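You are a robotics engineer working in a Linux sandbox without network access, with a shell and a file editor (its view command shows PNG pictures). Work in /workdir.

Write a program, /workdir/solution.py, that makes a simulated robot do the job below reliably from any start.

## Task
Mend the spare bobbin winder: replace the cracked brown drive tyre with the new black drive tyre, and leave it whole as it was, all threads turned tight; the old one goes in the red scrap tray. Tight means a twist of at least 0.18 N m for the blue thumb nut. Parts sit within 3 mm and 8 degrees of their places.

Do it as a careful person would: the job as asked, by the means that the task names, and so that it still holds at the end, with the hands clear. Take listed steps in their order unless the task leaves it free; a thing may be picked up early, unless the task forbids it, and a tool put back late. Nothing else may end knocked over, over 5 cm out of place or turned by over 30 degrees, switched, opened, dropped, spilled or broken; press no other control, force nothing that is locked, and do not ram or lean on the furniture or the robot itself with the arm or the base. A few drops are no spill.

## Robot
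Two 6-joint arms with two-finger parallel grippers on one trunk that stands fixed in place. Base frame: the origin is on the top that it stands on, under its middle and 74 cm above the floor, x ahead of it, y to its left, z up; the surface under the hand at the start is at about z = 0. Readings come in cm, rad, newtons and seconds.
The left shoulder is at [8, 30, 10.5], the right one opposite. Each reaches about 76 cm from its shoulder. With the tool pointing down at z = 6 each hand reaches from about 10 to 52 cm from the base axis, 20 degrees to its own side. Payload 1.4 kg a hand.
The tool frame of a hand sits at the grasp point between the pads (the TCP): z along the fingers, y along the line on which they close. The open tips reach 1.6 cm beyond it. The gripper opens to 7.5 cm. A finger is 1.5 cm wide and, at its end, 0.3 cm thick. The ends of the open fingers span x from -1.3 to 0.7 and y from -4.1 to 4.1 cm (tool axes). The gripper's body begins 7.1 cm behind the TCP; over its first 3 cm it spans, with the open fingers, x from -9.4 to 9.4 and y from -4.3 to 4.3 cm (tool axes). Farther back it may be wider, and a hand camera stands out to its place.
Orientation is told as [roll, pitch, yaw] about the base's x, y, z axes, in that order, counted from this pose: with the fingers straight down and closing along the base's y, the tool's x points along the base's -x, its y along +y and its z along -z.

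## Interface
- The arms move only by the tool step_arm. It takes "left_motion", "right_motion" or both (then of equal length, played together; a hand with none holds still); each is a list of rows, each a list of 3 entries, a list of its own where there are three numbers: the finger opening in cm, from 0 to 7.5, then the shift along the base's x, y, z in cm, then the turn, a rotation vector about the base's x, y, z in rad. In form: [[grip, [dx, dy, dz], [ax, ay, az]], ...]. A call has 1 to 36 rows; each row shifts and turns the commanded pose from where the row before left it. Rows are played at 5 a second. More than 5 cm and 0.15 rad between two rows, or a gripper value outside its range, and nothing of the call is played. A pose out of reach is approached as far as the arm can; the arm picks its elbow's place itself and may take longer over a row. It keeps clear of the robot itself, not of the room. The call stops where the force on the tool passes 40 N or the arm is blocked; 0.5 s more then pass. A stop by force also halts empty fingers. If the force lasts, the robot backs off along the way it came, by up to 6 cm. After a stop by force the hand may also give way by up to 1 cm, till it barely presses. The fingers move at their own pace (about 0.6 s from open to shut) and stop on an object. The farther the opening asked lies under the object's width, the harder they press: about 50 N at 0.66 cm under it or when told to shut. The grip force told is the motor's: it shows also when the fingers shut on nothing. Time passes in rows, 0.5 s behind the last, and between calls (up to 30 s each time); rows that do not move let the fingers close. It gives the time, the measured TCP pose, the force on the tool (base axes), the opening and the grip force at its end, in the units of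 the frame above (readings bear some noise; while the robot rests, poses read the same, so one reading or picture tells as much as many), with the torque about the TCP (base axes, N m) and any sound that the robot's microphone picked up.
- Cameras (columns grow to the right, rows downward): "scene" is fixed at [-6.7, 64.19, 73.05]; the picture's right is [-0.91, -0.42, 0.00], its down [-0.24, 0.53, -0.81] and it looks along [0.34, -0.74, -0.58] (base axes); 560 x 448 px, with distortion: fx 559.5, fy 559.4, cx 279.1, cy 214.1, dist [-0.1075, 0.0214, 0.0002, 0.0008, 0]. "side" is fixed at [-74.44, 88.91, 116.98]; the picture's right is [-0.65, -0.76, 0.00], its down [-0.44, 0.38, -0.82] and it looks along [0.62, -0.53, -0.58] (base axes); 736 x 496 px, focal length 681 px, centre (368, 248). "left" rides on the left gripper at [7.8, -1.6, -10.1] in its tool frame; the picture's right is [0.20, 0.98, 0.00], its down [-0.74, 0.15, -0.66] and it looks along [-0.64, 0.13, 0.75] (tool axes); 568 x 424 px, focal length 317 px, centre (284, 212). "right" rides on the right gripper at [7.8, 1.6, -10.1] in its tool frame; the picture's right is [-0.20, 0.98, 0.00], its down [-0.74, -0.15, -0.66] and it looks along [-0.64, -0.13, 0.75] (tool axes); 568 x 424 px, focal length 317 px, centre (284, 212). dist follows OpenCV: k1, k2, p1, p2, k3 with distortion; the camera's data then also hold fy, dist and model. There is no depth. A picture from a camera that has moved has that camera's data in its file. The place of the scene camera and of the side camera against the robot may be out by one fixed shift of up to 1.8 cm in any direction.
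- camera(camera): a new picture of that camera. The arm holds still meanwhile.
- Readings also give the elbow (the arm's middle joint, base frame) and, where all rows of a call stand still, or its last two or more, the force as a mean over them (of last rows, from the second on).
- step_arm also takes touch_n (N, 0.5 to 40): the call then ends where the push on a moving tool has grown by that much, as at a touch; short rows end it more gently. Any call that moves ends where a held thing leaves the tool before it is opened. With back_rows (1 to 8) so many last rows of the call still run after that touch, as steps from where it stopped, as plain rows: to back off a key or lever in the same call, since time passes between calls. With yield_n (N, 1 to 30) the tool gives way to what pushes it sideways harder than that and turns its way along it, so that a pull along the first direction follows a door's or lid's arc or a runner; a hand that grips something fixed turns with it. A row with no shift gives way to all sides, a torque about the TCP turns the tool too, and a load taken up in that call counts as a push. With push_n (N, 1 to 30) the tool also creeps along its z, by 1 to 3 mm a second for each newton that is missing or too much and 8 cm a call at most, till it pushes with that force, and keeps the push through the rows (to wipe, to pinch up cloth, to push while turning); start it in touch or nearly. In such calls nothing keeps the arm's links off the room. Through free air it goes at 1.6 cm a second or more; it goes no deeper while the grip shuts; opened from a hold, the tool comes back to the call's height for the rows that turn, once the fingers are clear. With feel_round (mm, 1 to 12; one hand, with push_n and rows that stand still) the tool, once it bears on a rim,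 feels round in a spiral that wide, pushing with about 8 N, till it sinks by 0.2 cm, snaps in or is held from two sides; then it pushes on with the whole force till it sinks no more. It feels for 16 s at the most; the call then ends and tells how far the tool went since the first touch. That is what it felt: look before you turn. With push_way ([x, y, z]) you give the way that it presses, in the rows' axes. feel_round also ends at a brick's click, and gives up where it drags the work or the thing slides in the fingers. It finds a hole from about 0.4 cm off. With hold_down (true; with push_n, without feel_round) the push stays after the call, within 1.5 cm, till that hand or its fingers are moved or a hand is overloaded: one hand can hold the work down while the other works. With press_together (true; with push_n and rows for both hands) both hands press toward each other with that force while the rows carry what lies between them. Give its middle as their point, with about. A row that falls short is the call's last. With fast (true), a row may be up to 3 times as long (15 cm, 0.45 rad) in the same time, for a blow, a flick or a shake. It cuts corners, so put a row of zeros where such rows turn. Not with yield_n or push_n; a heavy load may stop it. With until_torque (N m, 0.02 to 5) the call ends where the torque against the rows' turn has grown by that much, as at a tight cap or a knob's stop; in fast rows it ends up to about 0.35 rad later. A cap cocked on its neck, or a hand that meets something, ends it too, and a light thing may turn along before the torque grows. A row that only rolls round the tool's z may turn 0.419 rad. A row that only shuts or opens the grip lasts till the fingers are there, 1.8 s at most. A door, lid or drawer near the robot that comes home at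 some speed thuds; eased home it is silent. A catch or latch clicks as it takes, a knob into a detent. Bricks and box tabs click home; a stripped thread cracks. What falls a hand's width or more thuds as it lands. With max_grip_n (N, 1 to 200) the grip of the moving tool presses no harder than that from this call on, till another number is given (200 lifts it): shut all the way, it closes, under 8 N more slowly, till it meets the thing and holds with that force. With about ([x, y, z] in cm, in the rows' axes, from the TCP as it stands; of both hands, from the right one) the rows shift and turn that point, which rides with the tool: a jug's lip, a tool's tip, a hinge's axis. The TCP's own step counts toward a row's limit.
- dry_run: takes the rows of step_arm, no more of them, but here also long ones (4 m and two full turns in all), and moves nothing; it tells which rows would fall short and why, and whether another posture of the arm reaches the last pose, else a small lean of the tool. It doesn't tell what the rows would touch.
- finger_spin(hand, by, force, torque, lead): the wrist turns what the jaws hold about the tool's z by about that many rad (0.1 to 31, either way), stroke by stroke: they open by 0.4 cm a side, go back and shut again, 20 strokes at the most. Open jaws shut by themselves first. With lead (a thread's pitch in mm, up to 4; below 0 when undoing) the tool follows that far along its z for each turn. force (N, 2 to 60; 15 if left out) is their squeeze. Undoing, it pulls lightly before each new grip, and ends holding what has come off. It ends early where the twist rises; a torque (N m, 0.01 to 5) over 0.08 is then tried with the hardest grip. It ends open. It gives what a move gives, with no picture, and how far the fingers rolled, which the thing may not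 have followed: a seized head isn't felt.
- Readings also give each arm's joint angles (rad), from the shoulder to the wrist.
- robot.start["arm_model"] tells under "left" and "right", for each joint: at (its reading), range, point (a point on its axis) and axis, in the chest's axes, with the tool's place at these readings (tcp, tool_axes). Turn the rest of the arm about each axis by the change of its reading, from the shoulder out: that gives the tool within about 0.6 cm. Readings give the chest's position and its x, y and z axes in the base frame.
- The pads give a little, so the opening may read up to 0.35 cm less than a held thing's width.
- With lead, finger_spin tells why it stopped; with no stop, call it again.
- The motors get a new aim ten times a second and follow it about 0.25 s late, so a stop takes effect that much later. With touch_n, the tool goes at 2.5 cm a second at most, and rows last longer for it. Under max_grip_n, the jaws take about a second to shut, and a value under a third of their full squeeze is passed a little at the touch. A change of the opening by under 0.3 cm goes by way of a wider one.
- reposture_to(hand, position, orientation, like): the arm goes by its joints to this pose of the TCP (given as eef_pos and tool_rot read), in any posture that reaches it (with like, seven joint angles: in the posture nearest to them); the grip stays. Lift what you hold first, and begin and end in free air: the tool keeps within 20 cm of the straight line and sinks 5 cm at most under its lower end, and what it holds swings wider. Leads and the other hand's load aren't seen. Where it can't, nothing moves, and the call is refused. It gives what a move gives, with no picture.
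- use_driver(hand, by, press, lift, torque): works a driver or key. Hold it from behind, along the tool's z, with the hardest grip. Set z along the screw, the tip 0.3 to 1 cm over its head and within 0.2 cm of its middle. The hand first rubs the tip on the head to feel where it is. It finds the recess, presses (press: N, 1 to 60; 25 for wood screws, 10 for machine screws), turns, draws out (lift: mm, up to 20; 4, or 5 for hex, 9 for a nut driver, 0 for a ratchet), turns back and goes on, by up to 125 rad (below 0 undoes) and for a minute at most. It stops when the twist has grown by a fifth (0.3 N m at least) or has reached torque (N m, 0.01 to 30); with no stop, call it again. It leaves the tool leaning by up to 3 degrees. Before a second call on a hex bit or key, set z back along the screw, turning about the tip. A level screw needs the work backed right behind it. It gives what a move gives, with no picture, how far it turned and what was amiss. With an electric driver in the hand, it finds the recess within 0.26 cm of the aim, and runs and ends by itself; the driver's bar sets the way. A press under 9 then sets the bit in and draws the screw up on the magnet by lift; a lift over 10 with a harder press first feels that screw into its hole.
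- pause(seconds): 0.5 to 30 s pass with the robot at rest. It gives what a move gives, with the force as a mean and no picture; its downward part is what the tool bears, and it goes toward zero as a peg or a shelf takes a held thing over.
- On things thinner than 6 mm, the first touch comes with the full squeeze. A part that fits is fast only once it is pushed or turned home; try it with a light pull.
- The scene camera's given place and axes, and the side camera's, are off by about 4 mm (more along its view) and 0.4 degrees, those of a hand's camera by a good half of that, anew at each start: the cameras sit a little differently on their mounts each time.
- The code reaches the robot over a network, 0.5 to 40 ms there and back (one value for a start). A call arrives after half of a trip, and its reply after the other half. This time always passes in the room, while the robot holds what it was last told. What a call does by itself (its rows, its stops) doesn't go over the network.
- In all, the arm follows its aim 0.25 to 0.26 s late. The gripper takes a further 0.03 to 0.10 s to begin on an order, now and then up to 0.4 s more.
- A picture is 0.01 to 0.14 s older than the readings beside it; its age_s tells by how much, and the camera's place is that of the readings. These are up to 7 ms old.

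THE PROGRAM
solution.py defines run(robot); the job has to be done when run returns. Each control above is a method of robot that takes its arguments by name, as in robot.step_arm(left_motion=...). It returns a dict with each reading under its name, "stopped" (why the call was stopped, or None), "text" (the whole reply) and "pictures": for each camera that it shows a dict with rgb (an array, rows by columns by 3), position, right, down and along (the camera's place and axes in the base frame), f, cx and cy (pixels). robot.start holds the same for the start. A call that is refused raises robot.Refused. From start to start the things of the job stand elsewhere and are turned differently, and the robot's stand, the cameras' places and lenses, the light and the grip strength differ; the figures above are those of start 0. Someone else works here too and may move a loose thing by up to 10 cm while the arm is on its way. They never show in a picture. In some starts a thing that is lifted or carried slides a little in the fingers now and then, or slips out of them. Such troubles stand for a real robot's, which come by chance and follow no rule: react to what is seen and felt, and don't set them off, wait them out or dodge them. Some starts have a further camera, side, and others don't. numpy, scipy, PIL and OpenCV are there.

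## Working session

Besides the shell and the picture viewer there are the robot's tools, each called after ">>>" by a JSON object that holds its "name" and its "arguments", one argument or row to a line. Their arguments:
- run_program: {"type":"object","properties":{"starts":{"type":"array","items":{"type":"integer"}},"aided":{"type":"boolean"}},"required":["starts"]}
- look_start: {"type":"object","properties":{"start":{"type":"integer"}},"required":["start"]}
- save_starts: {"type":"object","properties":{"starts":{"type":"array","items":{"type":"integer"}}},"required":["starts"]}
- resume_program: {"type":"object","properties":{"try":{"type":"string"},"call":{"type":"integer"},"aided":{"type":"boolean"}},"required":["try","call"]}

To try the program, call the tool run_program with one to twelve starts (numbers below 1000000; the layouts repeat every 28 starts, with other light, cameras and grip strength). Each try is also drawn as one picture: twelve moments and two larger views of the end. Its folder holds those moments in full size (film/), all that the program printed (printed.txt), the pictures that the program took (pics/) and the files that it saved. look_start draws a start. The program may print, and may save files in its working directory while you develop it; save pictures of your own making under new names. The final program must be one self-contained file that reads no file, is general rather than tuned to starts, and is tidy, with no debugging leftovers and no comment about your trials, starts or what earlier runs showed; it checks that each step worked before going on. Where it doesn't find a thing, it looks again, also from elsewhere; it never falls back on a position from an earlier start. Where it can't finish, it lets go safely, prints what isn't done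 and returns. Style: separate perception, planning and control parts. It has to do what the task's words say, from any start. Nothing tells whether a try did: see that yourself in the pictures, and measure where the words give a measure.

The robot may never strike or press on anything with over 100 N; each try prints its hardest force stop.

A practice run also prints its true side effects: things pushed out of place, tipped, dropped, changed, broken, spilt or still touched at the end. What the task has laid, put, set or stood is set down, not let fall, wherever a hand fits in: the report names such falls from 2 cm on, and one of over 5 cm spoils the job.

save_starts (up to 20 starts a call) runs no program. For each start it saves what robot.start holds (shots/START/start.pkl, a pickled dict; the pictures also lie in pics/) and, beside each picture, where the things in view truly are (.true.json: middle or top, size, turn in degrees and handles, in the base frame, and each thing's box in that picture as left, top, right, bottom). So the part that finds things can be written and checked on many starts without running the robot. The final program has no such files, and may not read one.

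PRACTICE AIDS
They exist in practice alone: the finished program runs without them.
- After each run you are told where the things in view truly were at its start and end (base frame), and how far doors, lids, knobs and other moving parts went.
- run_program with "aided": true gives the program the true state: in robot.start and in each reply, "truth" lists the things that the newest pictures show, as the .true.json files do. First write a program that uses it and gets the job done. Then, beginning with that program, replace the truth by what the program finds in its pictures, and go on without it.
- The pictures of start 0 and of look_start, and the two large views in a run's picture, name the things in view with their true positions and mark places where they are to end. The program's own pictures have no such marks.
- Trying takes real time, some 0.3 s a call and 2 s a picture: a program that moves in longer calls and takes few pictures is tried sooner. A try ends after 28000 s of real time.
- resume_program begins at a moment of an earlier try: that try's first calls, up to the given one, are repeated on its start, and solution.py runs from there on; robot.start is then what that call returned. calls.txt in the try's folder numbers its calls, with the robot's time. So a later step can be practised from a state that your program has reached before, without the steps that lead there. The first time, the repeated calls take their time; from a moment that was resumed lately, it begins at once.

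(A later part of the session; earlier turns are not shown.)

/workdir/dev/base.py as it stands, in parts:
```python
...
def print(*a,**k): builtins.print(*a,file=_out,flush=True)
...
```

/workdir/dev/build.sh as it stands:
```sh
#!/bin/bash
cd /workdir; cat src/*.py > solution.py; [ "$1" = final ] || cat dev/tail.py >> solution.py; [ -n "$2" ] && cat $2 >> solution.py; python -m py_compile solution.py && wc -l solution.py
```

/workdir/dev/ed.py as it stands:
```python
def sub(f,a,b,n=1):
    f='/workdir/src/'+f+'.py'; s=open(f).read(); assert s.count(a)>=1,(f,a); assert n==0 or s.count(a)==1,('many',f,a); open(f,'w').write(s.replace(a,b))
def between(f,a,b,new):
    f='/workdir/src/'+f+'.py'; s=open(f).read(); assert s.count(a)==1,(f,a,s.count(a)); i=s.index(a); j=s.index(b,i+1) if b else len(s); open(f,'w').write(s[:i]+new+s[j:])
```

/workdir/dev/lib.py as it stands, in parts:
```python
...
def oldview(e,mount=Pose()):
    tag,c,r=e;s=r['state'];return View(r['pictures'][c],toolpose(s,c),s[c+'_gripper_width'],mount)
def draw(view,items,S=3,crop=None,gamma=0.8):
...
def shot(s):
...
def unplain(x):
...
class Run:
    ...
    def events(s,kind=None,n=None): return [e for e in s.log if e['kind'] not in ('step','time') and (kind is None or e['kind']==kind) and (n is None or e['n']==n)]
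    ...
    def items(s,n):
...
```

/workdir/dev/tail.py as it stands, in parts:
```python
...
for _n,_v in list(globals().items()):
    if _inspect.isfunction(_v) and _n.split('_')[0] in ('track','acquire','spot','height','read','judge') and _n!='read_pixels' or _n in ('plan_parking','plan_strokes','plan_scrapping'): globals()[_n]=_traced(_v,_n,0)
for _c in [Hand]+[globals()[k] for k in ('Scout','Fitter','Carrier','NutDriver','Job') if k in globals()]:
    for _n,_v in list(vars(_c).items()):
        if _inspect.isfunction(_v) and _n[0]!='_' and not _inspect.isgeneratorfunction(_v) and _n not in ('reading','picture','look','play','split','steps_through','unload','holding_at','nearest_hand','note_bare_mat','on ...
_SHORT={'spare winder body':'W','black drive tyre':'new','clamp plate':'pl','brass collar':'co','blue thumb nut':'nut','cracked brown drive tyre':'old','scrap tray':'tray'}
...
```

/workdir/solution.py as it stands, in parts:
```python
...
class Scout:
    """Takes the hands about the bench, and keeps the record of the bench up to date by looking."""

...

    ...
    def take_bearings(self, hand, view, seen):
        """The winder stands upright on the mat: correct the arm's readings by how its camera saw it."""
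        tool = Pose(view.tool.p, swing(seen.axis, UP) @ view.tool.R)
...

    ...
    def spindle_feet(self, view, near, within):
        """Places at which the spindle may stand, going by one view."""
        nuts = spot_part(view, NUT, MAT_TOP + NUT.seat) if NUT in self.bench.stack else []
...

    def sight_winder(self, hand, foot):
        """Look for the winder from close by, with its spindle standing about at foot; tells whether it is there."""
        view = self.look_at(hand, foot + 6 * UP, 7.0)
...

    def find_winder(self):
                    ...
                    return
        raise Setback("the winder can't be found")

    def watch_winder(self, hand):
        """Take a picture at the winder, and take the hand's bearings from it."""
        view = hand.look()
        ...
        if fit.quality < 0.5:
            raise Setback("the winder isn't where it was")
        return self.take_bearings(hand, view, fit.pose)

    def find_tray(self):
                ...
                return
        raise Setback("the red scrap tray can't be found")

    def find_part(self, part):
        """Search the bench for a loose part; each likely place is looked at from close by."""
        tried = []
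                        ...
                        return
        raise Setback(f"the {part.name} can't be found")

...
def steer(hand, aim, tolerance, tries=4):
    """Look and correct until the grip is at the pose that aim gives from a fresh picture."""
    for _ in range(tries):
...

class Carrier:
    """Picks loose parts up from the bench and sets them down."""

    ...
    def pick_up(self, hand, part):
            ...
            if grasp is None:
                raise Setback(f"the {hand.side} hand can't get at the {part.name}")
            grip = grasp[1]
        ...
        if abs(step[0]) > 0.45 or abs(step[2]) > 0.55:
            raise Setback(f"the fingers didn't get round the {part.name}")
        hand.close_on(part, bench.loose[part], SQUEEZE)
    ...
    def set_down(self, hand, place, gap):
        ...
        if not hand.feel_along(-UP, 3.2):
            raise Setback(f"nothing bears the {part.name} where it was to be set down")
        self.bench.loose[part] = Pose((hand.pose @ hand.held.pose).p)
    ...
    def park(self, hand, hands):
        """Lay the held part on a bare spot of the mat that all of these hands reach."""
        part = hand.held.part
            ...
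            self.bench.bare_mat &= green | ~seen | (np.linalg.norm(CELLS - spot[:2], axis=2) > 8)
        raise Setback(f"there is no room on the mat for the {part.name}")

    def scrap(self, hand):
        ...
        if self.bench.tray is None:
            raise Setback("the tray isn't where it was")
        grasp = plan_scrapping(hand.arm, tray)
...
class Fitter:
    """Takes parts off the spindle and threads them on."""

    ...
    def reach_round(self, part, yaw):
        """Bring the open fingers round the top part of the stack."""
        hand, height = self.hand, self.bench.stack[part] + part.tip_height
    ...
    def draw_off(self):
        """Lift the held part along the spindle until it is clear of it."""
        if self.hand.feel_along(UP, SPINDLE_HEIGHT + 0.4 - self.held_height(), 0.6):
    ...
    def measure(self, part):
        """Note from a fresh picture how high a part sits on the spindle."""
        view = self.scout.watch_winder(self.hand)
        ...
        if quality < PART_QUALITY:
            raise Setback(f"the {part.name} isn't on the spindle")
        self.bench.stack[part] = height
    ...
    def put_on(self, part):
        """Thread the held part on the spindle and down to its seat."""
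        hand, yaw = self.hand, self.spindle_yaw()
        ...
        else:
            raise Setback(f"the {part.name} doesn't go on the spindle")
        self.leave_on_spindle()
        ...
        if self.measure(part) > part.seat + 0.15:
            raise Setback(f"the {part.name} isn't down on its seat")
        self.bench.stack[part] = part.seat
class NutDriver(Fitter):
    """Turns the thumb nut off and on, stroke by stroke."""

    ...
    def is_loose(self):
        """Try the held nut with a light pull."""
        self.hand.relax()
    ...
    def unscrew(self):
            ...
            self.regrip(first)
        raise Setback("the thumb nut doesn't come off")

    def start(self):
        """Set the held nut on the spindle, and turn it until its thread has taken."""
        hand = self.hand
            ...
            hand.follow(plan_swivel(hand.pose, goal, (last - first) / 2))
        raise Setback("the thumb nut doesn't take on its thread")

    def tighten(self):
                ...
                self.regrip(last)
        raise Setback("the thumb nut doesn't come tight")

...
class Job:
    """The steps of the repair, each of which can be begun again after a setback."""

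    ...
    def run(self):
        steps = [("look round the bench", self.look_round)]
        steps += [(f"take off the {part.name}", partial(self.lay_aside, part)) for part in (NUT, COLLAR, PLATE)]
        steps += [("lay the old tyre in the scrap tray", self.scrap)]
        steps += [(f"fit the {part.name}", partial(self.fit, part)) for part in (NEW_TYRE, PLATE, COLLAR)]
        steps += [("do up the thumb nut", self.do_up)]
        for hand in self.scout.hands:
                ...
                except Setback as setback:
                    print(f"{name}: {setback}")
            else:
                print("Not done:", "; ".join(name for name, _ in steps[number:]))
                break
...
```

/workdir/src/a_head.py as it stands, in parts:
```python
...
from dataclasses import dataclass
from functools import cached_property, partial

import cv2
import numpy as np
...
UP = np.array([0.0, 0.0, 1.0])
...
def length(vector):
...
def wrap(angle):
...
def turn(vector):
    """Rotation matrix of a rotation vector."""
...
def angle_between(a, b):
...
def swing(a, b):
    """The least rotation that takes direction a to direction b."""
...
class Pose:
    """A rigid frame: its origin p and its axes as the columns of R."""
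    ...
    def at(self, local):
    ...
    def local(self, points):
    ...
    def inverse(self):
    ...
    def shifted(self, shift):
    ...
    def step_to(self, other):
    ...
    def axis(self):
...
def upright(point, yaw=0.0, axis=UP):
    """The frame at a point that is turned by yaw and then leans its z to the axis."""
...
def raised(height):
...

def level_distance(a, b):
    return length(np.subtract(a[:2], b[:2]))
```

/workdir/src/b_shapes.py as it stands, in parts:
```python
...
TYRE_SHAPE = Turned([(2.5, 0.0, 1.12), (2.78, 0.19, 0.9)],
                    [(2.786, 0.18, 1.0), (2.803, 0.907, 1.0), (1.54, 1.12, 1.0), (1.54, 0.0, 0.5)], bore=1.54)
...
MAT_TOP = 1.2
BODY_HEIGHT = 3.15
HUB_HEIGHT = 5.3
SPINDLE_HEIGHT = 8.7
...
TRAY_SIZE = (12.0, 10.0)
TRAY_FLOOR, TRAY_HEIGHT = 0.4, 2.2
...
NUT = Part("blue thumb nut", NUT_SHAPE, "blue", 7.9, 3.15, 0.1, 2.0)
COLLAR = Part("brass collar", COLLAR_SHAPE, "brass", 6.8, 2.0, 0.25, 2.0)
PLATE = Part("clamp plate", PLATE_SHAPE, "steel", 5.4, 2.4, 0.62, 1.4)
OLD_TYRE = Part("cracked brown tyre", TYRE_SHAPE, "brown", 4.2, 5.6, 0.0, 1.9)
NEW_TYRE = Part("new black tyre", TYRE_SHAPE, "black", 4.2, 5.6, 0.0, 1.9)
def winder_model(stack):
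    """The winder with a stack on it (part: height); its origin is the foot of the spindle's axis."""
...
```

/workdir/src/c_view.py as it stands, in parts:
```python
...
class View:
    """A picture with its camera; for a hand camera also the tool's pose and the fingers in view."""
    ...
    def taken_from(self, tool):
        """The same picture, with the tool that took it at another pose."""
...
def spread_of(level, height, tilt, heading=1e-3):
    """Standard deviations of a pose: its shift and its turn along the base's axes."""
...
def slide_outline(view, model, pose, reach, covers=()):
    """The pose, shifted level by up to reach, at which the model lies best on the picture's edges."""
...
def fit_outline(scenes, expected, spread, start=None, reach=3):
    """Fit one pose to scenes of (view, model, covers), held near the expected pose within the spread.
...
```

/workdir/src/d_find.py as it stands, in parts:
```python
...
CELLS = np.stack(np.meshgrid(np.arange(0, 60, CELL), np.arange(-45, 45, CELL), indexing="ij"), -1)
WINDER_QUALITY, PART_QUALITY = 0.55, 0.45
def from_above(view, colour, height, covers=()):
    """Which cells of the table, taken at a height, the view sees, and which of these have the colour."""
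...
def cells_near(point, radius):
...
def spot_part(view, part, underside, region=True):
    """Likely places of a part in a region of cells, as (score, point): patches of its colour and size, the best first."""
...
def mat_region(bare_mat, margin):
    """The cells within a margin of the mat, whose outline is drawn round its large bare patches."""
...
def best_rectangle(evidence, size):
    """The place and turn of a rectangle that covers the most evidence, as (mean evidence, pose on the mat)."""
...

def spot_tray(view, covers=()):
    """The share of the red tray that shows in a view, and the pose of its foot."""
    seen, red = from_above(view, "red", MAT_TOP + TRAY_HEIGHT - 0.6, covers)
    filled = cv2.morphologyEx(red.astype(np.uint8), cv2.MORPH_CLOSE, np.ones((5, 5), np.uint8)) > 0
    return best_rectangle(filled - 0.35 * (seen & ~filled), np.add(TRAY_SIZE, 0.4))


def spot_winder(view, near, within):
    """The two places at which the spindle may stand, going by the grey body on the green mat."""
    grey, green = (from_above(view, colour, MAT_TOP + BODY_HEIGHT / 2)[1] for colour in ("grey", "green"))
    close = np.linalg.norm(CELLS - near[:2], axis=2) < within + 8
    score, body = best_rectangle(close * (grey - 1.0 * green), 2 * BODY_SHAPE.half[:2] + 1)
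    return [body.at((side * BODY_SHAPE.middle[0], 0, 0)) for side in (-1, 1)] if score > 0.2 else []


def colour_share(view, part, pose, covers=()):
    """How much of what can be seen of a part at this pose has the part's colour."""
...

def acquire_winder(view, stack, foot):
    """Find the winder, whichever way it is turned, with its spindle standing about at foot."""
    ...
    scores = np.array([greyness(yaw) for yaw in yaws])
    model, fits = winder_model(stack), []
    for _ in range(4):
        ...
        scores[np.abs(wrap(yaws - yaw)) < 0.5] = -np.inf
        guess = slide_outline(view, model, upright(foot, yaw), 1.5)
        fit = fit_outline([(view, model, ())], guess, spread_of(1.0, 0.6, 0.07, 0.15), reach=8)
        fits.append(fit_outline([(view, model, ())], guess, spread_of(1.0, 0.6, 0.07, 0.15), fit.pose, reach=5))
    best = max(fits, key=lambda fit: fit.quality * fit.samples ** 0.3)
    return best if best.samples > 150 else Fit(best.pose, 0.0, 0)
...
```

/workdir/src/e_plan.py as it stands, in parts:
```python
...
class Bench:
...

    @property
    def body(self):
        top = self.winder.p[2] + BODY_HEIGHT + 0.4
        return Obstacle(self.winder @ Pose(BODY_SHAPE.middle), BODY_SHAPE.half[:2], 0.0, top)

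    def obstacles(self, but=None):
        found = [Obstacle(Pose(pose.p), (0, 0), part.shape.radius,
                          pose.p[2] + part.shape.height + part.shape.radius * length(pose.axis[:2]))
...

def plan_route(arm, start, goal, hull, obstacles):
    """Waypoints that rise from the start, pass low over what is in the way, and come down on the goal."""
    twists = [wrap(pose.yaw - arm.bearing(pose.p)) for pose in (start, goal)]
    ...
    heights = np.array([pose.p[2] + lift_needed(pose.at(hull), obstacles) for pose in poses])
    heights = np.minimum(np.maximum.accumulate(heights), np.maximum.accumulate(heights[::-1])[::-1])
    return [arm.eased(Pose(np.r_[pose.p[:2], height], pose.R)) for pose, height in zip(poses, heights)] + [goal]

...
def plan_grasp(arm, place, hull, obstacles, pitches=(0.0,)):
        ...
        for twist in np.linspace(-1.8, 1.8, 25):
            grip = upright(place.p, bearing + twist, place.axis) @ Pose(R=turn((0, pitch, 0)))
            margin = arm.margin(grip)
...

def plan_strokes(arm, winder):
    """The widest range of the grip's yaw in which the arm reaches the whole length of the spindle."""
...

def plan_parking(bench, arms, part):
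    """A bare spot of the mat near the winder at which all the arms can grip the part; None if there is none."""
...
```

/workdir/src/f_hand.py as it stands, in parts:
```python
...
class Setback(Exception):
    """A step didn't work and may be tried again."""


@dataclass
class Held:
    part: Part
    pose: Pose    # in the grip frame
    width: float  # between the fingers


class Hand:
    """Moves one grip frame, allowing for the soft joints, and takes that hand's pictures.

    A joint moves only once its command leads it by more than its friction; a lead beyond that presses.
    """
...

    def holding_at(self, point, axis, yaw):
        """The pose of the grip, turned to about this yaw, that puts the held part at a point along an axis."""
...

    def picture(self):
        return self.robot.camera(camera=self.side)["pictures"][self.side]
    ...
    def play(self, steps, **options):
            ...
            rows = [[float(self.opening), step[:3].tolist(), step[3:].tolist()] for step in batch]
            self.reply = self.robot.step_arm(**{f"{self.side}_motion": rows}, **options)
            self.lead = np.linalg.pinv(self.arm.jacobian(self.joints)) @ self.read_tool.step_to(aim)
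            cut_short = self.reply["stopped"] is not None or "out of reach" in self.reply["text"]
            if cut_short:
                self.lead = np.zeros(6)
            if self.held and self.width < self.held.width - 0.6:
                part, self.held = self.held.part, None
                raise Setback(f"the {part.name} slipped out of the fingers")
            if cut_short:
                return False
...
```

View /workdir/pics/m.png

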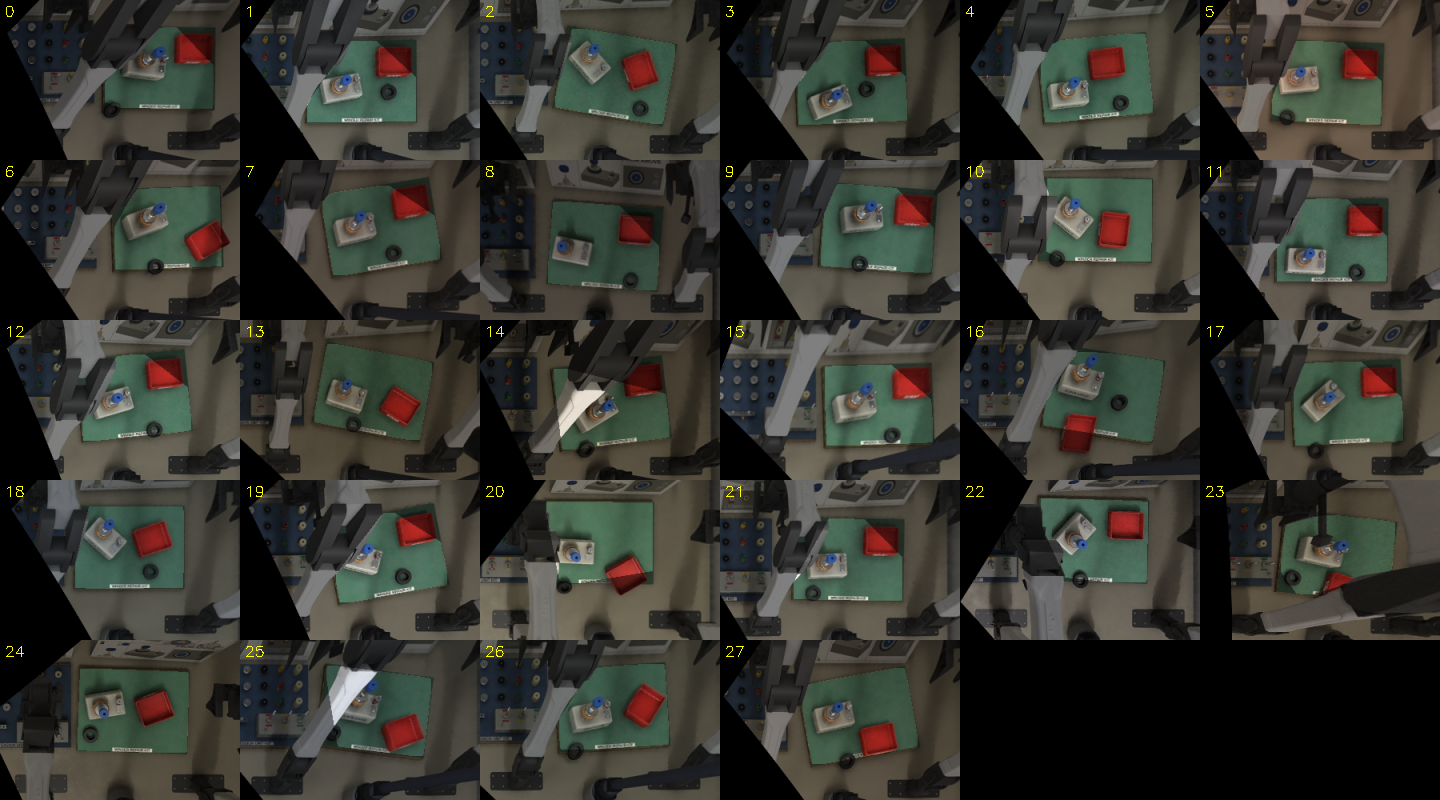

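```bash
cd /workdir && cp -r src dev/src_008 && python - <<'E'
exec(open('dev/ed.py').read())
sub('a_head','from functools import cached_property, partial\n','from functools import cached_property\nfrom itertools import chain\n')
# finding
between('d_find','def spot_tray','def spot_winder','''def spot_tray(view, covers=()):
    """The pose of the red tray's foot; None unless most of the tray shows in the view."""
    seen, red = from_above(view, "red", MAT_TOP + TRAY_HEIGHT - 0.6, covers)
    filled = cv2.morphologyEx(red.astype(np.uint8), cv2.MORPH_CLOSE, np.ones((5, 5), np.uint8)) > 0
    share, tray = best_rectangle(filled - 0.35 * (seen & ~filled), np.add(TRAY_SIZE, 0.4))
    return tray if share > (0.4 if covers else 0.6) else None


def lies_in_tray(view, tyre):
    """Whether a tyre at this pose lies flat with the tray's red all round it."""
    seen, red = from_above(view, "red", tyre.p[2] + TYRE_SHAPE.height / 2, [(TYRE_SHAPE, tyre)])
    around = seen & cells_near(tyre.p, TYRE_SHAPE.radius + 1.3)
    return angle_between(tyre.axis, UP) < 0.3 and np.sum(red & around) > 0.65 * np.sum(around)


''')
sub('d_find','''    close = np.linalg.norm(CELLS - near[:2], axis=2) < within + 8
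    score, body = best_rectangle(close * (grey''','''    score, body = best_rectangle(cells_near(near, within + 8) * (grey''')
sub('d_find','def acquire_winder(view, stack, foot):','def acquire_winder(view, stack, foot, covers=()):')
sub('d_find','''        guess = slide_outline(view, model, upright(foot, yaw), 1.5)
        fit = fit_outline([(view, model, ())], guess, spread_of(1.0, 0.6, 0.07, 0.15), reach=8)
        fits.append(fit_outline([(view, model, ())], guess, spread_of(1.0, 0.6, 0.07, 0.15), fit.pose, reach=5))
''','''        guess = slide_outline(view, model, upright(foot, yaw), 1.5, covers)
        rough = fit_outline([(view, model, covers)], guess, spread, reach=8)
        fits.append(fit_outline([(view, model, covers)], guess, spread, rough.pose, reach=5))
''')
sub('d_find','model, fits = winder_model(stack), []','model, spread, fits = winder_model(stack), spread_of(1.0, 0.6, 0.07, 0.15), []')
# planning
sub('e_plan','def plan_route(arm, start, goal, hull, obstacles):\n    """Waypoints that rise from the start, pass low over what is in the way, and come down on the goal."""',
 'def plan_route(arm, start, goal, hull, obstacles, keep_low):\n    """Waypoints that rise from the start, pass over what is in the way, and come down on the goal."""')
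sub('e_plan','''    heights = np.minimum(np.maximum.accumulate(heights), np.maximum.accumulate(heights[::-1])[::-1])
''','''    if keep_low:
        heights = np.minimum(np.maximum.accumulate(heights), np.maximum.accumulate(heights[::-1])[::-1])
    else:
        heights[:] = heights.max()
''')
between('e_plan','def plan_strokes','def plan_parking','''def plan_strokes(arm, foot, pitch=0.0):
    """The widest range of the grip's yaw in which the arm reaches the whole length of the spindle."""
    bearing = arm.bearing(foot)
    best, run = (bearing, bearing), []
    for yaw in bearing + np.arange(-1.7, 1.71, 0.1):
        if all(arm.margin(upright(foot + height * UP, yaw) @ pitched(pitch)) > 0 for height in (4.0, SPINDLE_HEIGHT + 1.2)):
            run.append(yaw)
            if run[-1] - run[0] > best[1] - best[0]:
                best = run[0], run[-1]
        else:
            run = []
    return best


''')
sub('e_plan','@ Pose(R=turn((0, pitch, 0)))','@ pitched(pitch)')
sub('a_head','def level_distance','''def pitched(angle):
    return Pose(R=turn((0, angle, 0)))


def level_distance''')
# hand
sub('f_hand','''    width: float  # between the fingers
''','''    width: float  # between the fingers

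    @property
    def pitch(self):
        """By how much the grip has to pitch to hold the part level."""
        return -float(np.arctan2(self.pose.axis[0], self.pose.axis[2]))
''')
sub('f_hand','''    """A step didn't work and may be tried again."""
''','''    """A step didn't work and may be tried again."""


class Missing(Setback):
    """A part is no longer at the point where it was."""

    def __init__(self, part, point, how):
        super().__init__(f"the {part.name} {how}")
        self.part, self.point = part, point
''')
sub('f_hand','''                raise Setback(f"the {part.name} slipped out of the fingers")
''','''                self.set_opening(part.width + part.gap)
                raise Missing(part, self.pose.p, "slipped out of the fingers")
''')
sub('f_hand','''            self.reply = self.robot.step_arm(**{f"{self.side}_motion": rows}, **options)
''','''            try:
                self.reply = self.robot.step_arm(**{f"{self.side}_motion": rows}, **options)
            except self.robot.Refused as refusal:
                raise Setback(f"a move of the {self.side} arm was refused ({refusal})") from refusal
''')
between('f_hand','    def holding_at','    def picture','''    def holding_at(self, point, axes):
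        """The pose of the grip, with these axes, that puts the held part at a point."""
        return Pose(point - axes @ self.held.pose.p, axes)

    def holding_level(self, point, yaw):
        """The pose of the grip, turned to about this yaw, that puts the held part level at a point."""
        return self.holding_at(point, turn(yaw * UP) @ swing(self.held.pose.axis, UP))

''')
sub('f_hand','''    @property
    def hull(self):''','''    @property
    def twist(self):
        """The torque against a clockwise turn about the upright, with the wrist's own friction in it."""
        return float(self.reading("wrist_torque")[2])

    @property
    def hull(self):''')
E
cat > src/g_job.py <<'E'
# ======================================================================================================
# Control: getting about and looking
# ======================================================================================================

class Scout:
    """Takes the hands about the bench, and keeps the record of the bench up to date by looking."""

    SEARCH_POINTS = [np.array((x, y, MAT_TOP)) for y in (0, -16, 14, -32) for x in (34, 18)]

    def __init__(self, robot):
        self.robot, self.bench = robot, Bench()
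        self.hands = [Hand(robot, side) for side in ("right", "left")]
        self.camera_shifts = {name: np.zeros(3) for name in ("scene", "side") if name in robot.start["pictures"]}
        self.worker, self.helper = self.hands

    @property
    def holder(self):
        return next((hand for hand in self.hands if hand.held), None)

    def travel(self, hand, goal):
        for other in self.hands:
            if other is not hand:
                self.withdraw(other)
        hand.follow(plan_route(hand.arm, hand.pose, goal, hand.hull, self.bench.obstacles(), bool(hand.held)))

    def withdraw(self, hand):
        if length(hand.pose.p - hand.home.p) > 4:
            hand.follow(plan_route(hand.arm, hand.pose, hand.home, hand.hull, self.bench.obstacles(), False))

    def look_at(self, point, height, hand=None):
        hand = hand or self.holder or min(self.hands, key=lambda each: level_distance(each.arm.base, point))
        if not hand.held:
            hand.opening = WIDE_OPEN
        self.travel(hand, plan_view(hand.arm, point, height, hand.hull, self.bench.obstacles()))
        return hand.look()

    def fixed_view(self, name):
        view = View(self.robot.camera(camera=name)["pictures"][name])
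        view.camera = view.camera.shifted(self.camera_shifts[name])
        return view

    def search_views(self, near=None):
        """Views for a search: of the place where the thing was, then from the fixed cameras, then of the whole bench."""
        points = self.SEARCH_POINTS
        if near is not None:
            yield self.look_at(np.r_[near[:2], MAT_TOP], 13.0)
            points = sorted(points, key=lambda point: level_distance(point, near))
        for hand in self.hands:
            if not hand.held:
                self.withdraw(hand)
        yield from map(self.fixed_view, self.camera_shifts)
        for point in points:
            yield self.look_at(point, 14.0)

    def note_bare_mat(self, view):
        self.bench.bare_mat |= from_above(view, "green", MAT_TOP)[1]

    # ---- the winder ----

    def take_bearings(self, hand, view, seen):
        """The winder stands upright on the mat: correct the arm's readings by how its camera saw it."""
        tool = Pose(view.tool.p, swing(seen.axis, UP) @ view.tool.R)
        winder = tool @ view.tool.inverse() @ seen
        if hand is self.worker or level_distance(winder.p, self.bench.winder.p) > 3.5:
            self.bench.winder = Pose(np.r_[winder.p[:2], MAT_TOP], winder.R)
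        tool = tool.shifted(self.bench.winder.p - winder.p)
        hand.arm.correct(hand.read_tool, tool)
        return view.taken_from(tool)

    def spindle_feet(self, view, near, within):
        """Places at which the spindle may stand, going by one view."""
        nuts = spot_part(view, NUT, MAT_TOP + NUT.seat, cells_near(near, within)) if NUT in self.bench.stack else []
        return [nut - NUT.seat * UP for score, nut in nuts if score > 0.65] or spot_winder(view, near, within)

    def sight_winder(self, hand, foot):
        """Look for the winder from close by, with its spindle standing about at foot; tells whether it is there."""
        view, fits = self.look_at(foot + 6 * UP, 7.0, hand), []
        for guess in self.spindle_feet(view, foot, 6.0) + [foot]:
            fits.append(acquire_winder(view, self.bench.stack, guess, hand.covers))
        best = max(fits, key=lambda fit: fit.quality)
        if best.quality > WINDER_QUALITY:
            self.note_bare_mat(self.take_bearings(hand, view, best.pose))
        return best.quality > WINDER_QUALITY

    def choose_worker(self, foot):
        """The hand that can turn farther round the spindle works on it."""
        worker, helper = (np.ptp(plan_strokes(hand.arm, foot)) for hand in (self.worker, self.helper))
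        if helper > worker + 0.15:
            self.worker, self.helper = self.helper, self.worker

    def find_winder(self):
        if self.bench.winder is None:
            feet = (foot for view in self.search_views() for foot in self.spindle_feet(view, CELLS.mean((0, 1)), 24.0))
        else:
            last = self.bench.winder.p
            feet = chain([last], (foot for view in self.search_views(last) for foot in self.spindle_feet(view, last, 15.0)))
        for foot in feet:
            self.choose_worker(foot)
            if self.sight_winder(self.holder or self.worker, foot):
                return self.choose_worker(self.bench.winder.p)
        raise Setback("the winder can't be found")

    def watch_winder(self, hand):
        """Take a picture at the winder, and take the hand's bearings from it."""
        view = hand.look()
        model, spread = winder_model(self.bench.stack), spread_of(0.3, 0.2, 0.01, 0.03)
        fit = track(view, model, self.bench.winder, spread, 0.72, hand.covers)
        if fit.quality < 0.5:
            raise Setback("the winder isn't where it was")
        return self.take_bearings(hand, view, fit.pose)

    def brief(self, hand):
        """Let a hand that hasn't seen the winder yet take its bearings from it."""
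        if not hand.arm.lean.any():
            self.sight_winder(hand, self.bench.winder.p)

    def survey(self):
        """Find the winder, and line the fixed cameras up on it."""
        views = {name: self.fixed_view(name) for name in self.camera_shifts}
        self.find_winder()
        for name, view in views.items():
            for _, nut in spot_part(view, NUT, MAT_TOP + NUT.seat, cells_near(self.bench.winder.p, 4.0))[:1]:
                shift = self.bench.on_spindle(NUT.seat).p - nut
                self.camera_shifts[name] += shift
                view.camera = view.camera.shifted(shift)
                self.note_bare_mat(view)

    # ---- the other things ----

    def find_tray(self):
        for view in self.search_views(self.bench.tray and self.bench.tray.p):
            tray = spot_tray(view)
            if tray is not None:
                self.bench.tray = tray
                return
        raise Setback("the red scrap tray can't be found")

    def likely_places(self, view, part):
        """Where a loose part may lie, going by one view: on the winder's body, on the mat or beside it."""
        region = mat_region(self.bench.bare_mat, 6.0)
        for thing in ROBOT_ITSELF:
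            region &= thing.distance(CELLS) > 1
        spots = spot_part(view, part, MAT_TOP + BODY_HEIGHT, self.bench.body.distance(CELLS) < 0)
        spots += spot_part(view, part, MAT_TOP, region)
        return [point for score, point in sorted(spots, key=lambda spot: -spot[0]) if score > 0.5]

    def find_part(self, part):
        """Search the bench for a loose part; each likely place is looked at from close by."""
        tried = []
        for view in self.search_views(self.bench.missed.get(part)):
            for point in self.likely_places(view, part):
                if all(length(point - other) > 2.5 for other in tried):
                    tried.append(point)
                    pose = acquire_part(self.look_at(point, 9.0), part, point, 5.0)
                    if pose is not None:
                        self.bench.loose[part] = pose
                        return
        raise Setback(f"the {part.name} can't be found")


# ======================================================================================================
# Control: handling the parts
# ======================================================================================================

SQUEEZE = 30.0
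HOVER = 4.5


def steer(hand, aim, tolerance, tries=4):
    """Look and correct until the grip is at the pose that aim gives from a fresh picture."""
    for _ in range(tries):
        goal = aim()
        step = hand.pose.step_to(goal)
        if length(step[:2]) < tolerance and abs(step[2]) < max(tolerance, 0.13) and length(step[3:5]) < 0.04:
            return
        hand.follow([goal])


class Carrier:
    """Picks loose parts up from the bench and sets them down."""

    def __init__(self, scout):
        self.scout, self.bench = scout, scout.bench

    def lose(self, part):
        return Missing(part, self.bench.loose.pop(part).p, "isn't where it was")

    def hover_over(self, hand, part):
        """Bring the open hand over a loose part, following it if it has been moved; gives the grasp."""
        hand.opening = WIDE_OPEN
        for looks in range(5):
            grasp = plan_picking(self.bench, hand.arm, part)
            if grasp is None:
                raise Setback(f"the {hand.side} hand can't get at the {part.name}")
            hover = grasp[1] @ raised(HOVER)
            if looks and length(hover.p - hand.pose.p) < 2.0 and length(hand.pose.step_to(hover)[3:]) < 0.5:
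                return grasp[1]
            self.scout.travel(hand, hover)
            seen = acquire_part(hand.look(), part, self.bench.loose[part].p, 12.0)
            if seen is None:
                raise self.lose(part)
            self.bench.loose[part] = seen
        return grasp[1]

    def pick_up(self, hand, part):
        bench, grip = self.bench, self.hover_over(hand, part)

        def over_part(height):
            return Pose(bench.loose[part].p + height * grip.axis, grip.R)

        def aim(height):
            fit = track(hand.look(), [(part.shape, Pose())], bench.loose[part], spread_of(0.3, 0.15, 0.02), 0.6)
            if fit.quality < PART_QUALITY:
                raise self.lose(part)
            bench.loose[part] = fit.pose
            return over_part(height)

        hand.opening = min(part.width + part.gap, WIDE_OPEN)
        hand.follow([over_part(part.shape.height + 0.5)])
        steer(hand, lambda: aim(part.shape.height + 0.4), 0.25)
        hand.follow([over_part(part.tip_height + 0.4)])
        hand.feel_along(-grip.axis, 1.2)
        hand.relax()
        miss = hand.pose.local(aim(part.tip_height).p)
        if abs(miss[0]) > 0.45 or abs(miss[2]) > 0.55:
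            raise Setback(f"the fingers didn't get round the {part.name}")
        hand.close_on(part, bench.loose[part], SQUEEZE)
        del bench.loose[part]
        hand.follow([hand.pose.shifted(2.0 * UP)])
        hand.look()

    def carry_over(self, hand, spot):
        """Carry the held part to where it can be lowered on to a spot, and look down."""
        grasp = plan_laying(self.bench, hand.arm, hand.held.part, spot, hand.held.pitch)
        if grasp is None:
            raise Setback(f"the {hand.side} hand doesn't reach the place for the {hand.held.part.name}")
        self.scout.travel(hand, hand.holding_at(spot + 3.5 * UP, grasp[1].R))
        return hand.look()

    def set_down(self, hand, spot):
        """Lower the held part from over a spot until it rests there, and let go."""
        part = hand.held.part
        hand.follow([hand.holding_at(spot + 1.0 * UP, hand.pose.R)])
        if not hand.feel_along(-UP, 3.2):
            raise Setback(f"nothing bears the {part.name} where it was to be set down")
        rest = Pose(hand.pose.at(hand.held.pose.p))
        hand.let_go(1.2)
        self.bench.loose[part] = rest
        hand.follow([hand.pose.shifted(HOVER * UP)])

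    def park(self, hand, hands):
        """Lay the held part on a bare spot of the mat that all of these hands reach."""
        part = hand.held.part
        for _ in range(4):
            spot = plan_parking(self.bench, [each.arm for each in hands], part)
            if spot is None:
                break
            seen, green = from_above(self.carry_over(hand, spot), "green", MAT_TOP, hand.covers)
            under = seen & cells_near(spot, part.shape.radius + 0.8)
            if np.sum(under & ~green) <= 0.1 * np.sum(under):
                return self.set_down(hand, spot)
            self.bench.bare_mat &= green | ~(seen & cells_near(spot, 8.0))
        raise Setback(f"there is no room on the mat for the {part.name}")

    def lay_in_tray(self, hand):
        """Lay the held tyre in the middle of the tray."""
        for _ in range(4):
            expected = self.bench.tray
            tray = spot_tray(self.carry_over(hand, expected.at(TRAY_FLOOR * UP)), hand.covers)
            if tray is None:
                self.scout.find_tray()
                continue
            self.bench.tray = tray
            if level_distance(tray.p, expected.p) < 1.5:
                return self.set_down(hand, tray.at(TRAY_FLOOR * UP))
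        raise Setback("the tray isn't where it was")


class Fitter:
    """Takes parts off the spindle and threads them on."""

    def __init__(self, scout):
        self.scout, self.bench = scout, scout.bench

    @property
    def hand(self):
        return self.scout.worker

    def yaw_range(self):
        return plan_strokes(self.hand.arm, self.bench.winder.p, self.hand.held.pitch if self.hand.held else 0.0)

    def spindle_yaw(self):
        return float(np.clip(self.hand.arm.bearing(self.bench.winder.p), *self.yaw_range()))

    def on_axis(self, height, yaw):
        return upright(self.bench.on_spindle(height).p, yaw)

    def holding_on_axis(self, height, yaw, offset=0.0):
        """The grip that holds the part level on the spindle's axis; the offset counts away from the camera."""
        return self.hand.holding_level(self.on_axis(height, yaw).at((offset, 0, 0)), yaw)

    def held_height(self):
        return self.bench.winder.local(self.hand.pose.at(self.hand.held.pose.p))[2]

    def holds_on_spindle(self):
        hand = self.hand
        return hand.held and level_distance(hand.pose.p, self.bench.winder.p) < 2.0 and self.held_height() < SPINDLE_HEIGHT - 0.1

    def hover(self, yaw):
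        self.hand.opening = WIDE_OPEN
        self.scout.travel(self.hand, self.on_axis(SPINDLE_HEIGHT + 2.8, yaw))

    def reach_round(self, part, yaw):
        """Bring the open fingers round the top part of the stack."""
        hand, height = self.hand, self.bench.stack[part]

        def aim(height):
            self.scout.watch_winder(hand)
            return self.on_axis(height, yaw)

        self.hover(yaw)
        hand.opening = min(part.width + part.gap, WIDE_OPEN)
        hand.follow([aim(SPINDLE_HEIGHT + 2.2), self.on_axis(height + part.shape.height + 0.3, yaw)])
        steer(hand, lambda: aim(height + part.tip_height), 0.15)

    def take_hold(self, part):
        self.hand.close_on(part, self.bench.on_spindle(self.bench.stack[part]), SQUEEZE)
        del self.bench.stack[part]

    def leave_on_spindle(self):
        part, height = self.hand.held.part, self.held_height()
        self.hand.let_go(part.gap + 0.4)
        self.bench.stack[part] = height

    def draw_off(self):
        """Lift the held part along the spindle until it is clear of it."""
        if self.hand.feel_along(UP, SPINDLE_HEIGHT + 0.4 - self.held_height(), 0.6):
            raise Setback(f"the {self.hand.held.part.name} sticks on the spindle")
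        self.hand.look()

    def take_off(self, part):
        self.reach_round(part, self.spindle_yaw())
        self.take_hold(part)
        self.draw_off()

    def measure(self, part):
        """Note from a fresh picture how high a part sits on the spindle."""
        view = self.scout.watch_winder(self.hand)
        self.bench.stack.pop(part, None)
        height, quality = height_on_spindle(view, part, self.bench.winder, part.seat - 0.2, part.seat + 1.2)
        if quality < PART_QUALITY:
            raise Missing(part, self.bench.winder.p, "isn't on the spindle")
        self.bench.stack[part] = height
        return height

    def centre_over(self, height, yaw, tolerance, offset=0.0):
        """Steer the held part on to the spindle's axis at a height."""
        def aim():
            self.scout.watch_winder(self.hand)
            return self.holding_on_axis(height, yaw, offset)

        steer(self.hand, aim, tolerance, 5)

    def bring_over_spindle(self, yaw):
        self.scout.travel(self.hand, self.holding_on_axis(SPINDLE_HEIGHT + 1.5, yaw))
        self.centre_over(SPINDLE_HEIGHT + 1.2, yaw, 0.6)

    def put_on(self, part):
        """Thread the held part on the spindle and down to its seat."""
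        hand, yaw = self.hand, self.spindle_yaw()
        self.bring_over_spindle(yaw)
        mouth, tolerance = (HUB_HEIGHT, 0.12) if part is NEW_TYRE else (SPINDLE_HEIGHT, 0.08)
        hand.follow([self.holding_on_axis(height, yaw) for height in (SPINDLE_HEIGHT + 0.6, mouth + 0.3)])
        for offset in (0, 0, -0.07, 0.07, -0.14, 0.14, 0):
            self.centre_over(mouth + 0.25, yaw, tolerance, offset)
            hand.feel_along(-UP, mouth - part.seat + 1.0)
            self.scout.watch_winder(hand)
            if self.held_height() < part.seat + 0.4:
                break
            hand.nudge(0.3 * UP)
        else:
            raise Setback(f"the {part.name} doesn't go on the spindle")
        self.leave_on_spindle()
        hand.follow([self.on_axis(SPINDLE_HEIGHT + 2.0, yaw)])
        if self.measure(part) > part.seat + 0.15:
            raise Setback(f"the {part.name} isn't down on its seat")
        self.bench.stack[part] = part.seat


class NutDriver(Fitter):
    """Turns the thumb nut off and on, stroke by stroke."""

    SEATING_TORQUE, TIGHT_TORQUE = 0.15, 0.25  # N m; the second is 0.18 with a margin for the rough reading
    MOST_TURN = 60.0

    def strokes(self):
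        return range(int(self.MOST_TURN / max(np.ptp(self.yaw_range()), 1.0)))

    def is_loose(self):
        """Try the held nut with a light pull."""
        self.hand.relax()
        before = self.hand.pose.p[2]
        self.hand.nudge(0.7 * UP)
        return self.hand.pose.p[2] - before > 0.33

    def regrip(self, end):
        """Let go of the nut, swing the open fingers back round it to an end of their range, and take hold again."""
        hand = self.hand
        self.leave_on_spindle()
        bearing, yaw = hand.arm.bearing(self.bench.winder.p), self.yaw_range()[end]
        goal = self.on_axis(self.bench.stack[NUT] + NUT.tip_height, yaw)
        hand.follow(plan_swivel(hand.pose, goal, wrap(yaw - bearing) - wrap(hand.pose.yaw - bearing)))
        steer(hand, lambda: self.on_axis(self.measure(NUT) + NUT.tip_height, yaw), 0.28)
        self.take_hold(NUT)

    def unscrew(self):
        first, last = self.yaw_range()
        self.reach_round(NUT, first)
        self.take_hold(NUT)
        for _ in self.strokes():
            nearly_off = self.held_height() > SPINDLE_HEIGHT - 0.32
            self.hand.screw(last - first)
            if nearly_off and self.is_loose():
                return self.draw_off()
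            self.regrip(0)
        raise Setback("the thumb nut doesn't come off")

    def start(self):
        """Set the held nut on the spindle, and turn it until its thread has taken."""
        hand, (first, last) = self.hand, self.yaw_range()
        self.bring_over_spindle(last)
        hand.follow([self.holding_on_axis(SPINDLE_HEIGHT + 0.35, last)])
        for offset in (0, 0, -0.07, 0.07, -0.14, 0.14, 0):
            self.centre_over(SPINDLE_HEIGHT + 0.3, last, 0.1, offset)
            hand.feel_along(-UP, 1.2)
            self.scout.watch_winder(hand)
            hand.screw(first - last, press=0.5, until_torque=self.SEATING_TORQUE)
            if not self.is_loose():
                return self.regrip(1)
            hand.follow(plan_swivel(hand.pose, self.holding_on_axis(SPINDLE_HEIGHT + 0.6, last), (last - first) / 2))
        raise Setback("the thumb nut doesn't take on its thread")

    def run_down(self):
        """Turn the held nut down until it bears on the collar; gives the twist that is read while it runs free."""
        idle, stalls = [0.04], 0
        for _ in self.strokes():
            free = self.hand.screw(-np.ptp(self.yaw_range()), press=0.2, until_torque=self.SEATING_TORQUE)
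            twist = self.hand.twist
            self.regrip(1)
            if free and twist < np.median(idle) + self.SEATING_TORQUE:
                idle.append(twist)
                stalls = 0
            elif self.held_height() < NUT.seat + 0.15:
                return max(float(np.median(idle)), 0.02)
            else:
                stalls += 1
            if stalls == 4:
                self.leave_on_spindle()
                self.unscrew()
                break
        raise Setback("the thumb nut doesn't run down on its thread")

    def tighten(self):
        """Run the nut down, then turn it a little at a time, pressing the winder to the mat, until it is tight."""
        hand = self.hand
        if not hand.held:
            self.reach_round(NUT, self.yaw_range()[1])
            self.take_hold(NUT)
        idle = self.run_down()
        heading = self.bench.winder.yaw
        for _ in range(3):
            twists = [0.0]
            for _ in range(int(np.ptp(self.yaw_range()) / 0.25)):
                hand.screw(-0.25, 0.05, press=0.7)
                twists.append(hand.twist - idle)
                if np.mean(twists[-2:]) > self.TIGHT_TORQUE:
                    return self.leave_on_spindle()
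                self.scout.watch_winder(hand)
                if abs(wrap(self.bench.winder.yaw - heading)) > 0.12:
                    raise Setback("the winder turns along with the thumb nut")
            self.regrip(1)
        raise Setback("the thumb nut doesn't come tight")


# ======================================================================================================
# Control: the job
# ======================================================================================================

class Job:
    """The steps of the repair, each of which can be begun again after a setback."""

    TRIES = 4

    def __init__(self, robot):
        self.scout = Scout(robot)
        self.bench = self.scout.bench
        self.carrier, self.fitter, self.driver = Carrier(self.scout), Fitter(self.scout), NutDriver(self.scout)

    # ---- getting hold of a part ----

    def fetch(self, part, wanted):
        """Get a part into a hand, wherever it is: into the wanted one if that can get at it."""
        scout, bench = self.scout, self.bench
        if scout.holder:
            return
        if part is NUT and part in bench.stack:
            self.driver.unscrew()
        elif part in bench.stack:
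            self.fitter.take_off(part)
        else:
            if part not in bench.loose:
                scout.find_part(part)
            hand = max(scout.hands, key=lambda each: (plan_picking(bench, each.arm, part) is not None, each is wanted))
            scout.brief(hand)
            self.carrier.pick_up(hand, part)

    def get_hold(self, part, wanted):
        """Get a part squarely into the wanted hand, by way of a spot on the mat if need be."""
        for _ in range(3):
            self.fetch(part, wanted)
            holder = self.scout.holder
            if holder is wanted and abs(holder.held.pitch) < 0.25:
                return
            self.carrier.park(holder, {holder, wanted})
        raise Setback(f"the {wanted.side} hand gets no proper hold of the {part.name}")

    # ---- the steps ----

    def look_round(self, part):
        for hand in self.scout.hands:
            if not hand.friction.any():
                hand.calibrate()
        self.scout.survey()
        self.scout.find_tray()
        self.scout.find_part(part)

    def lay_aside(self, part):
        self.fetch(part, self.scout.worker)
        self.carrier.park(self.scout.holder, {self.scout.holder, self.scout.worker})

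    def scrap(self, part):
        scout, bench = self.scout, self.bench
        in_reach = plan_laying(bench, scout.worker.arm, part, bench.tray.at(TRAY_FLOOR * UP))
        hand = scout.worker if in_reach else scout.helper
        self.get_hold(part, hand)
        self.carrier.lay_in_tray(hand)
        view = hand.look()
        pose = acquire_part(view, part, bench.loose[part].p, 6.0)
        if pose is None or not lies_in_tray(view, pose):
            raise Setback(f"the {part.name} doesn't lie in the tray")

    def fit(self, part):
        if self.bench.stack.get(part, np.inf) > part.seat + 0.15:
            self.get_hold(part, self.scout.worker)
            self.fitter.put_on(part)

    def do_up(self, part):
        if part not in self.bench.stack:
            self.get_hold(part, self.scout.worker)
            self.driver.start()
        self.driver.tighten()
        self.driver.hover(self.driver.spindle_yaw())
        if abs(self.driver.measure(part) - part.seat) > 0.2:
            raise Setback(f"the {part.name} isn't down on its seat")

    # ---- setbacks ----

    def recover(self, part):
        """Find out again where the winder stands, and whether a part that isn't accounted for sits on it."""
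        scout, bench = self.scout, self.bench
        if self.fitter.holds_on_spindle():
            self.fitter.leave_on_spindle()
        scout.find_winder()
        if not scout.holder and part not in bench.loose:
            self.fitter.hover(self.fitter.spindle_yaw())
            try:
                self.fitter.measure(part)
            except Missing:
                bench.missed.setdefault(part, bench.winder.p)

    def attempt(self, name, step, part):
        for number in range(self.TRIES):
            try:
                if number and self.bench.winder is not None:
                    self.recover(part)
                step(part)
                return True
            except Setback as setback:
                print(f"{name}: {setback}")
                if isinstance(setback, Missing):
                    self.bench.missed[setback.part] = setback.point
        return False

    def stand_clear(self):
        """Let go safely of what is still held, and take the hands away."""
        for number in range(self.TRIES):
            try:
                holder = self.scout.holder
                if self.fitter.holds_on_spindle():
                    self.fitter.leave_on_spindle()
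                elif holder and number == 0:
                    self.carrier.park(holder, {holder})
                elif holder and holder.feel_along(-UP, 20.0):
                    holder.let_go(1.2)
                for hand in self.scout.hands:
                    self.scout.withdraw(hand)
                return
            except Setback as setback:
                print(f"stand clear: {setback}")

    def run(self):
        steps = [("look round the bench", self.look_round, NEW_TYRE)]
        steps += [(f"take off the {part.name}", self.lay_aside, part) for part in (NUT, COLLAR, PLATE)]
        steps += [("lay the old tyre in the scrap tray", self.scrap, OLD_TYRE)]
        steps += [(f"fit the {part.name}", self.fit, part) for part in (NEW_TYRE, PLATE, COLLAR)]
        steps += [("do up the thumb nut", self.do_up, NUT)]
        while steps and self.attempt(*steps[0]):
            del steps[0]
        self.stand_clear()
        print("Not done: " + "; ".join(name for name, _, _ in steps) if steps else "The winder is mended.")


def run(robot):
    Job(robot).run()
E
sed -i "s/'plan_parking','plan_strokes','plan_scrapping'/'plan_parking','plan_picking','lies_in_tray'/; s/'holding_at',/'holding_at','holding_level','holding_on_axis','yaw_range','strokes','holds_on_spindle','choose_worker','brief','let_go',/" dev/tail.py
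sed -i "s/r\['text'\].split('\\\\n') if not l.startswith(('left_','right_','clock','chest','left joints','right joints'))\]/r['text'].split('\\\\n') if not l.startswith(('left_','right_','clock','chest','left joints','right joints'))]/" dev/tail.py
dev/build.sh
cat > dev/t_w.py <<'E'
exec(open('/workdir/dev/lib.py').read())
# winder re-acquisition from logged views, pretending it was expected elsewhere
R=Run('8.1'); rng=np.random.default_rng(0)
ev=[e for e in R.events('track') if len(e['args'][0])>1]
names={id(p.shape):p for p in (OLD_TYRE,PLATE,COLLAR,NUT)}
for e in ev:
    a=unplain(e['args']); r=unplain(e['result']); v=R.view(e)
    if (v.tool@GRIP).p[2]<11.2: continue
    stack={names[id(s)]:p.p[2] for s,p in a[0][3:]}; cov=a[4]
    near=r.pose.p+np.r_[rng.normal(size=2)*4,0]; t0=time.time()
    feet=spot_winder(v,near,6.0); fits=[acquire_winder(v,stack,f,cov) for f in feet+[near]]
    print(e['n'],len(stack),len(cov),f'{r.quality:.2f}',[round(level_distance(f,r.pose.p),1) for f in feet+[near]],[(round(level_distance(f.pose.p,r.pose.p),1),round(float(f.quality),2),f.samples) for f in fits],round(time.time()-t0,1))
for s in range(28):
    d,th=shot(s); t=th['blue thumb nut']['centre']
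    print(s,[[round(level_distance(f,t),1) for f in spot_winder(View(d['pictures'][c]),np.array(t)+np.r_[rng.normal(size=2)*4,0],15)] for c in('scene','side')],end=' | ')
v=R.view(238); p=acquire_part(v,OLD_TYRE,np.array([35,-13,1.6]),6); print(p.p,p.axis,lies_in_tray(v,p))
E
python dev/t_w.py
```

```text
1890 solution.py
33 4 0 0.85 [4.6, 0.6, 0.7] [(4.4, 0.32, 525), (0.0, 0.85, 518), (0.0, 0.85, 518)] 2.4
128 3 0 0.87 [5.0, 0.7, 2.6] [(4.4, 0.41, 536), (0.0, 0.87, 549), (0.0, 0.65, 536)] 2.3
152 2 0 0.88 [4.8, 0.5, 2.6] [(4.4, 0.39, 472), (0.0, 0.88, 502), (0.0, 0.74, 423)] 2.2
180 1 0 0.88 [5.2, 0.9, 6.4] [(4.4, 0.42, 472), (0.0, 0.88, 495), (5.7, 0.26, 483)] 2.2
254 0 1 0.81 [4.9, 0.6, 5.8] [(4.3, 0.65, 227), (0.0, 0.81, 263), (6.6, 0.26, 317)] 1.3
270 1 0 0.81 [4.9, 0.5, 2.5] [(4.4, 0.41, 465), (0.0, 0.81, 491), (1.2, 0.3, 385)] 2.0
289 1 1 0.79 [4.8, 0.4, 9.3] [(4.4, 0.43, 304), (0.0, 0.79, 374), (9.7, 0.0, 0)] 1.2
291 1 1 0.82 [4.9, 0.6, 5.8] [(4.7, 0.36, 275), (0.0, 0.82, 345), (5.4, 0.24, 349)] 1.6
310 2 0 0.85 [4.9, 0.6, 2.5] [(4.3, 0.4, 446), (0.0, 0.85, 476), (0.1, 0.65, 440)] 2.0
327 2 1 0.85 [5.2, 0.8, 4.5] [(4.3, 0.4, 409), (0.0, 0.85, 471), (5.6, 0.2, 477)] 2.0
346 3 0 0.83 [4.9, 0.6, 5.5] [(4.4, 0.4, 476), (0.0, 0.83, 507), (4.7, 0.29, 395)] 2.1
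363 3 1 0.84 [3.9, 0.6, 3.0] [(4.4, 0.35, 378), (0.0, 0.84, 429), (2.5, 0.28, 385)] 2.1
0 [[8.0, 12.1], [3.7, 0.7]] | 1 [[16.7, 16.8], [19.9, 20.4]] | 2 [[16.0, 16.3], [16.7, 14.1]] | 3 [[19.2, 15.7], [18.2, 16.1]] | 4 [[16.5, 15.6], [16.3, 16.4]] | 5 [[12.9, 15.2], [22.9, 23.4]] | 6 [[15.8, 18.0], [21.3, 20.4]] | 7 [[16.1, 16.4], [15.2, 14.1]] | 8 [[18.2, 17.8], [17.5, 18.8]] | 9 [[19.3, 17.7], [22.2, 20.1]] | 10 [[12.6, 15.1], [14.8, 13.7]] | 11 [[21.7, 17.5], [15.4, 16.4]] | 12 [[20.2, 19.0], [25.5, 24.4]] | 13 [[20.6, 20.6], [20.1, 18.5]] | 14 [[9.8, 13.8], [2.8, 2.1]] | 15 [[21.9, 22.9], [15.7, 20.0]] | 16 [[23.0, 20.2], [12.2, 12.0]] | 17 [[15.0, 14.1], [16.6, 21.0]] | 18 [[18.2, 16.2], [24.2, 23.3]] | 19 [[16.7, 13.9], [21.3, 20.4]] | 20 [[17.6, 15.5], [20.6, 20.9]] | 21 [[22.6, 20.1], [18.1, 16.6]] | 22 [[19.0, 18.6], [21.6, 19.7]] | 23 [[22.0, 20.0], [19.5, 20.7]] | 24 [[18.4, 18.0], [20.5, 19.1]] | 25 [[5.9, 5.5], [20.8, 18.0]] | 26 [[20.4, 18.0], [21.4, 17.1]] | 27 [[18.1, 19.4], [19.1, 16.7]] | [ 35.04 -13.3    1.22] [0.01 0.02 1.  ] True
```

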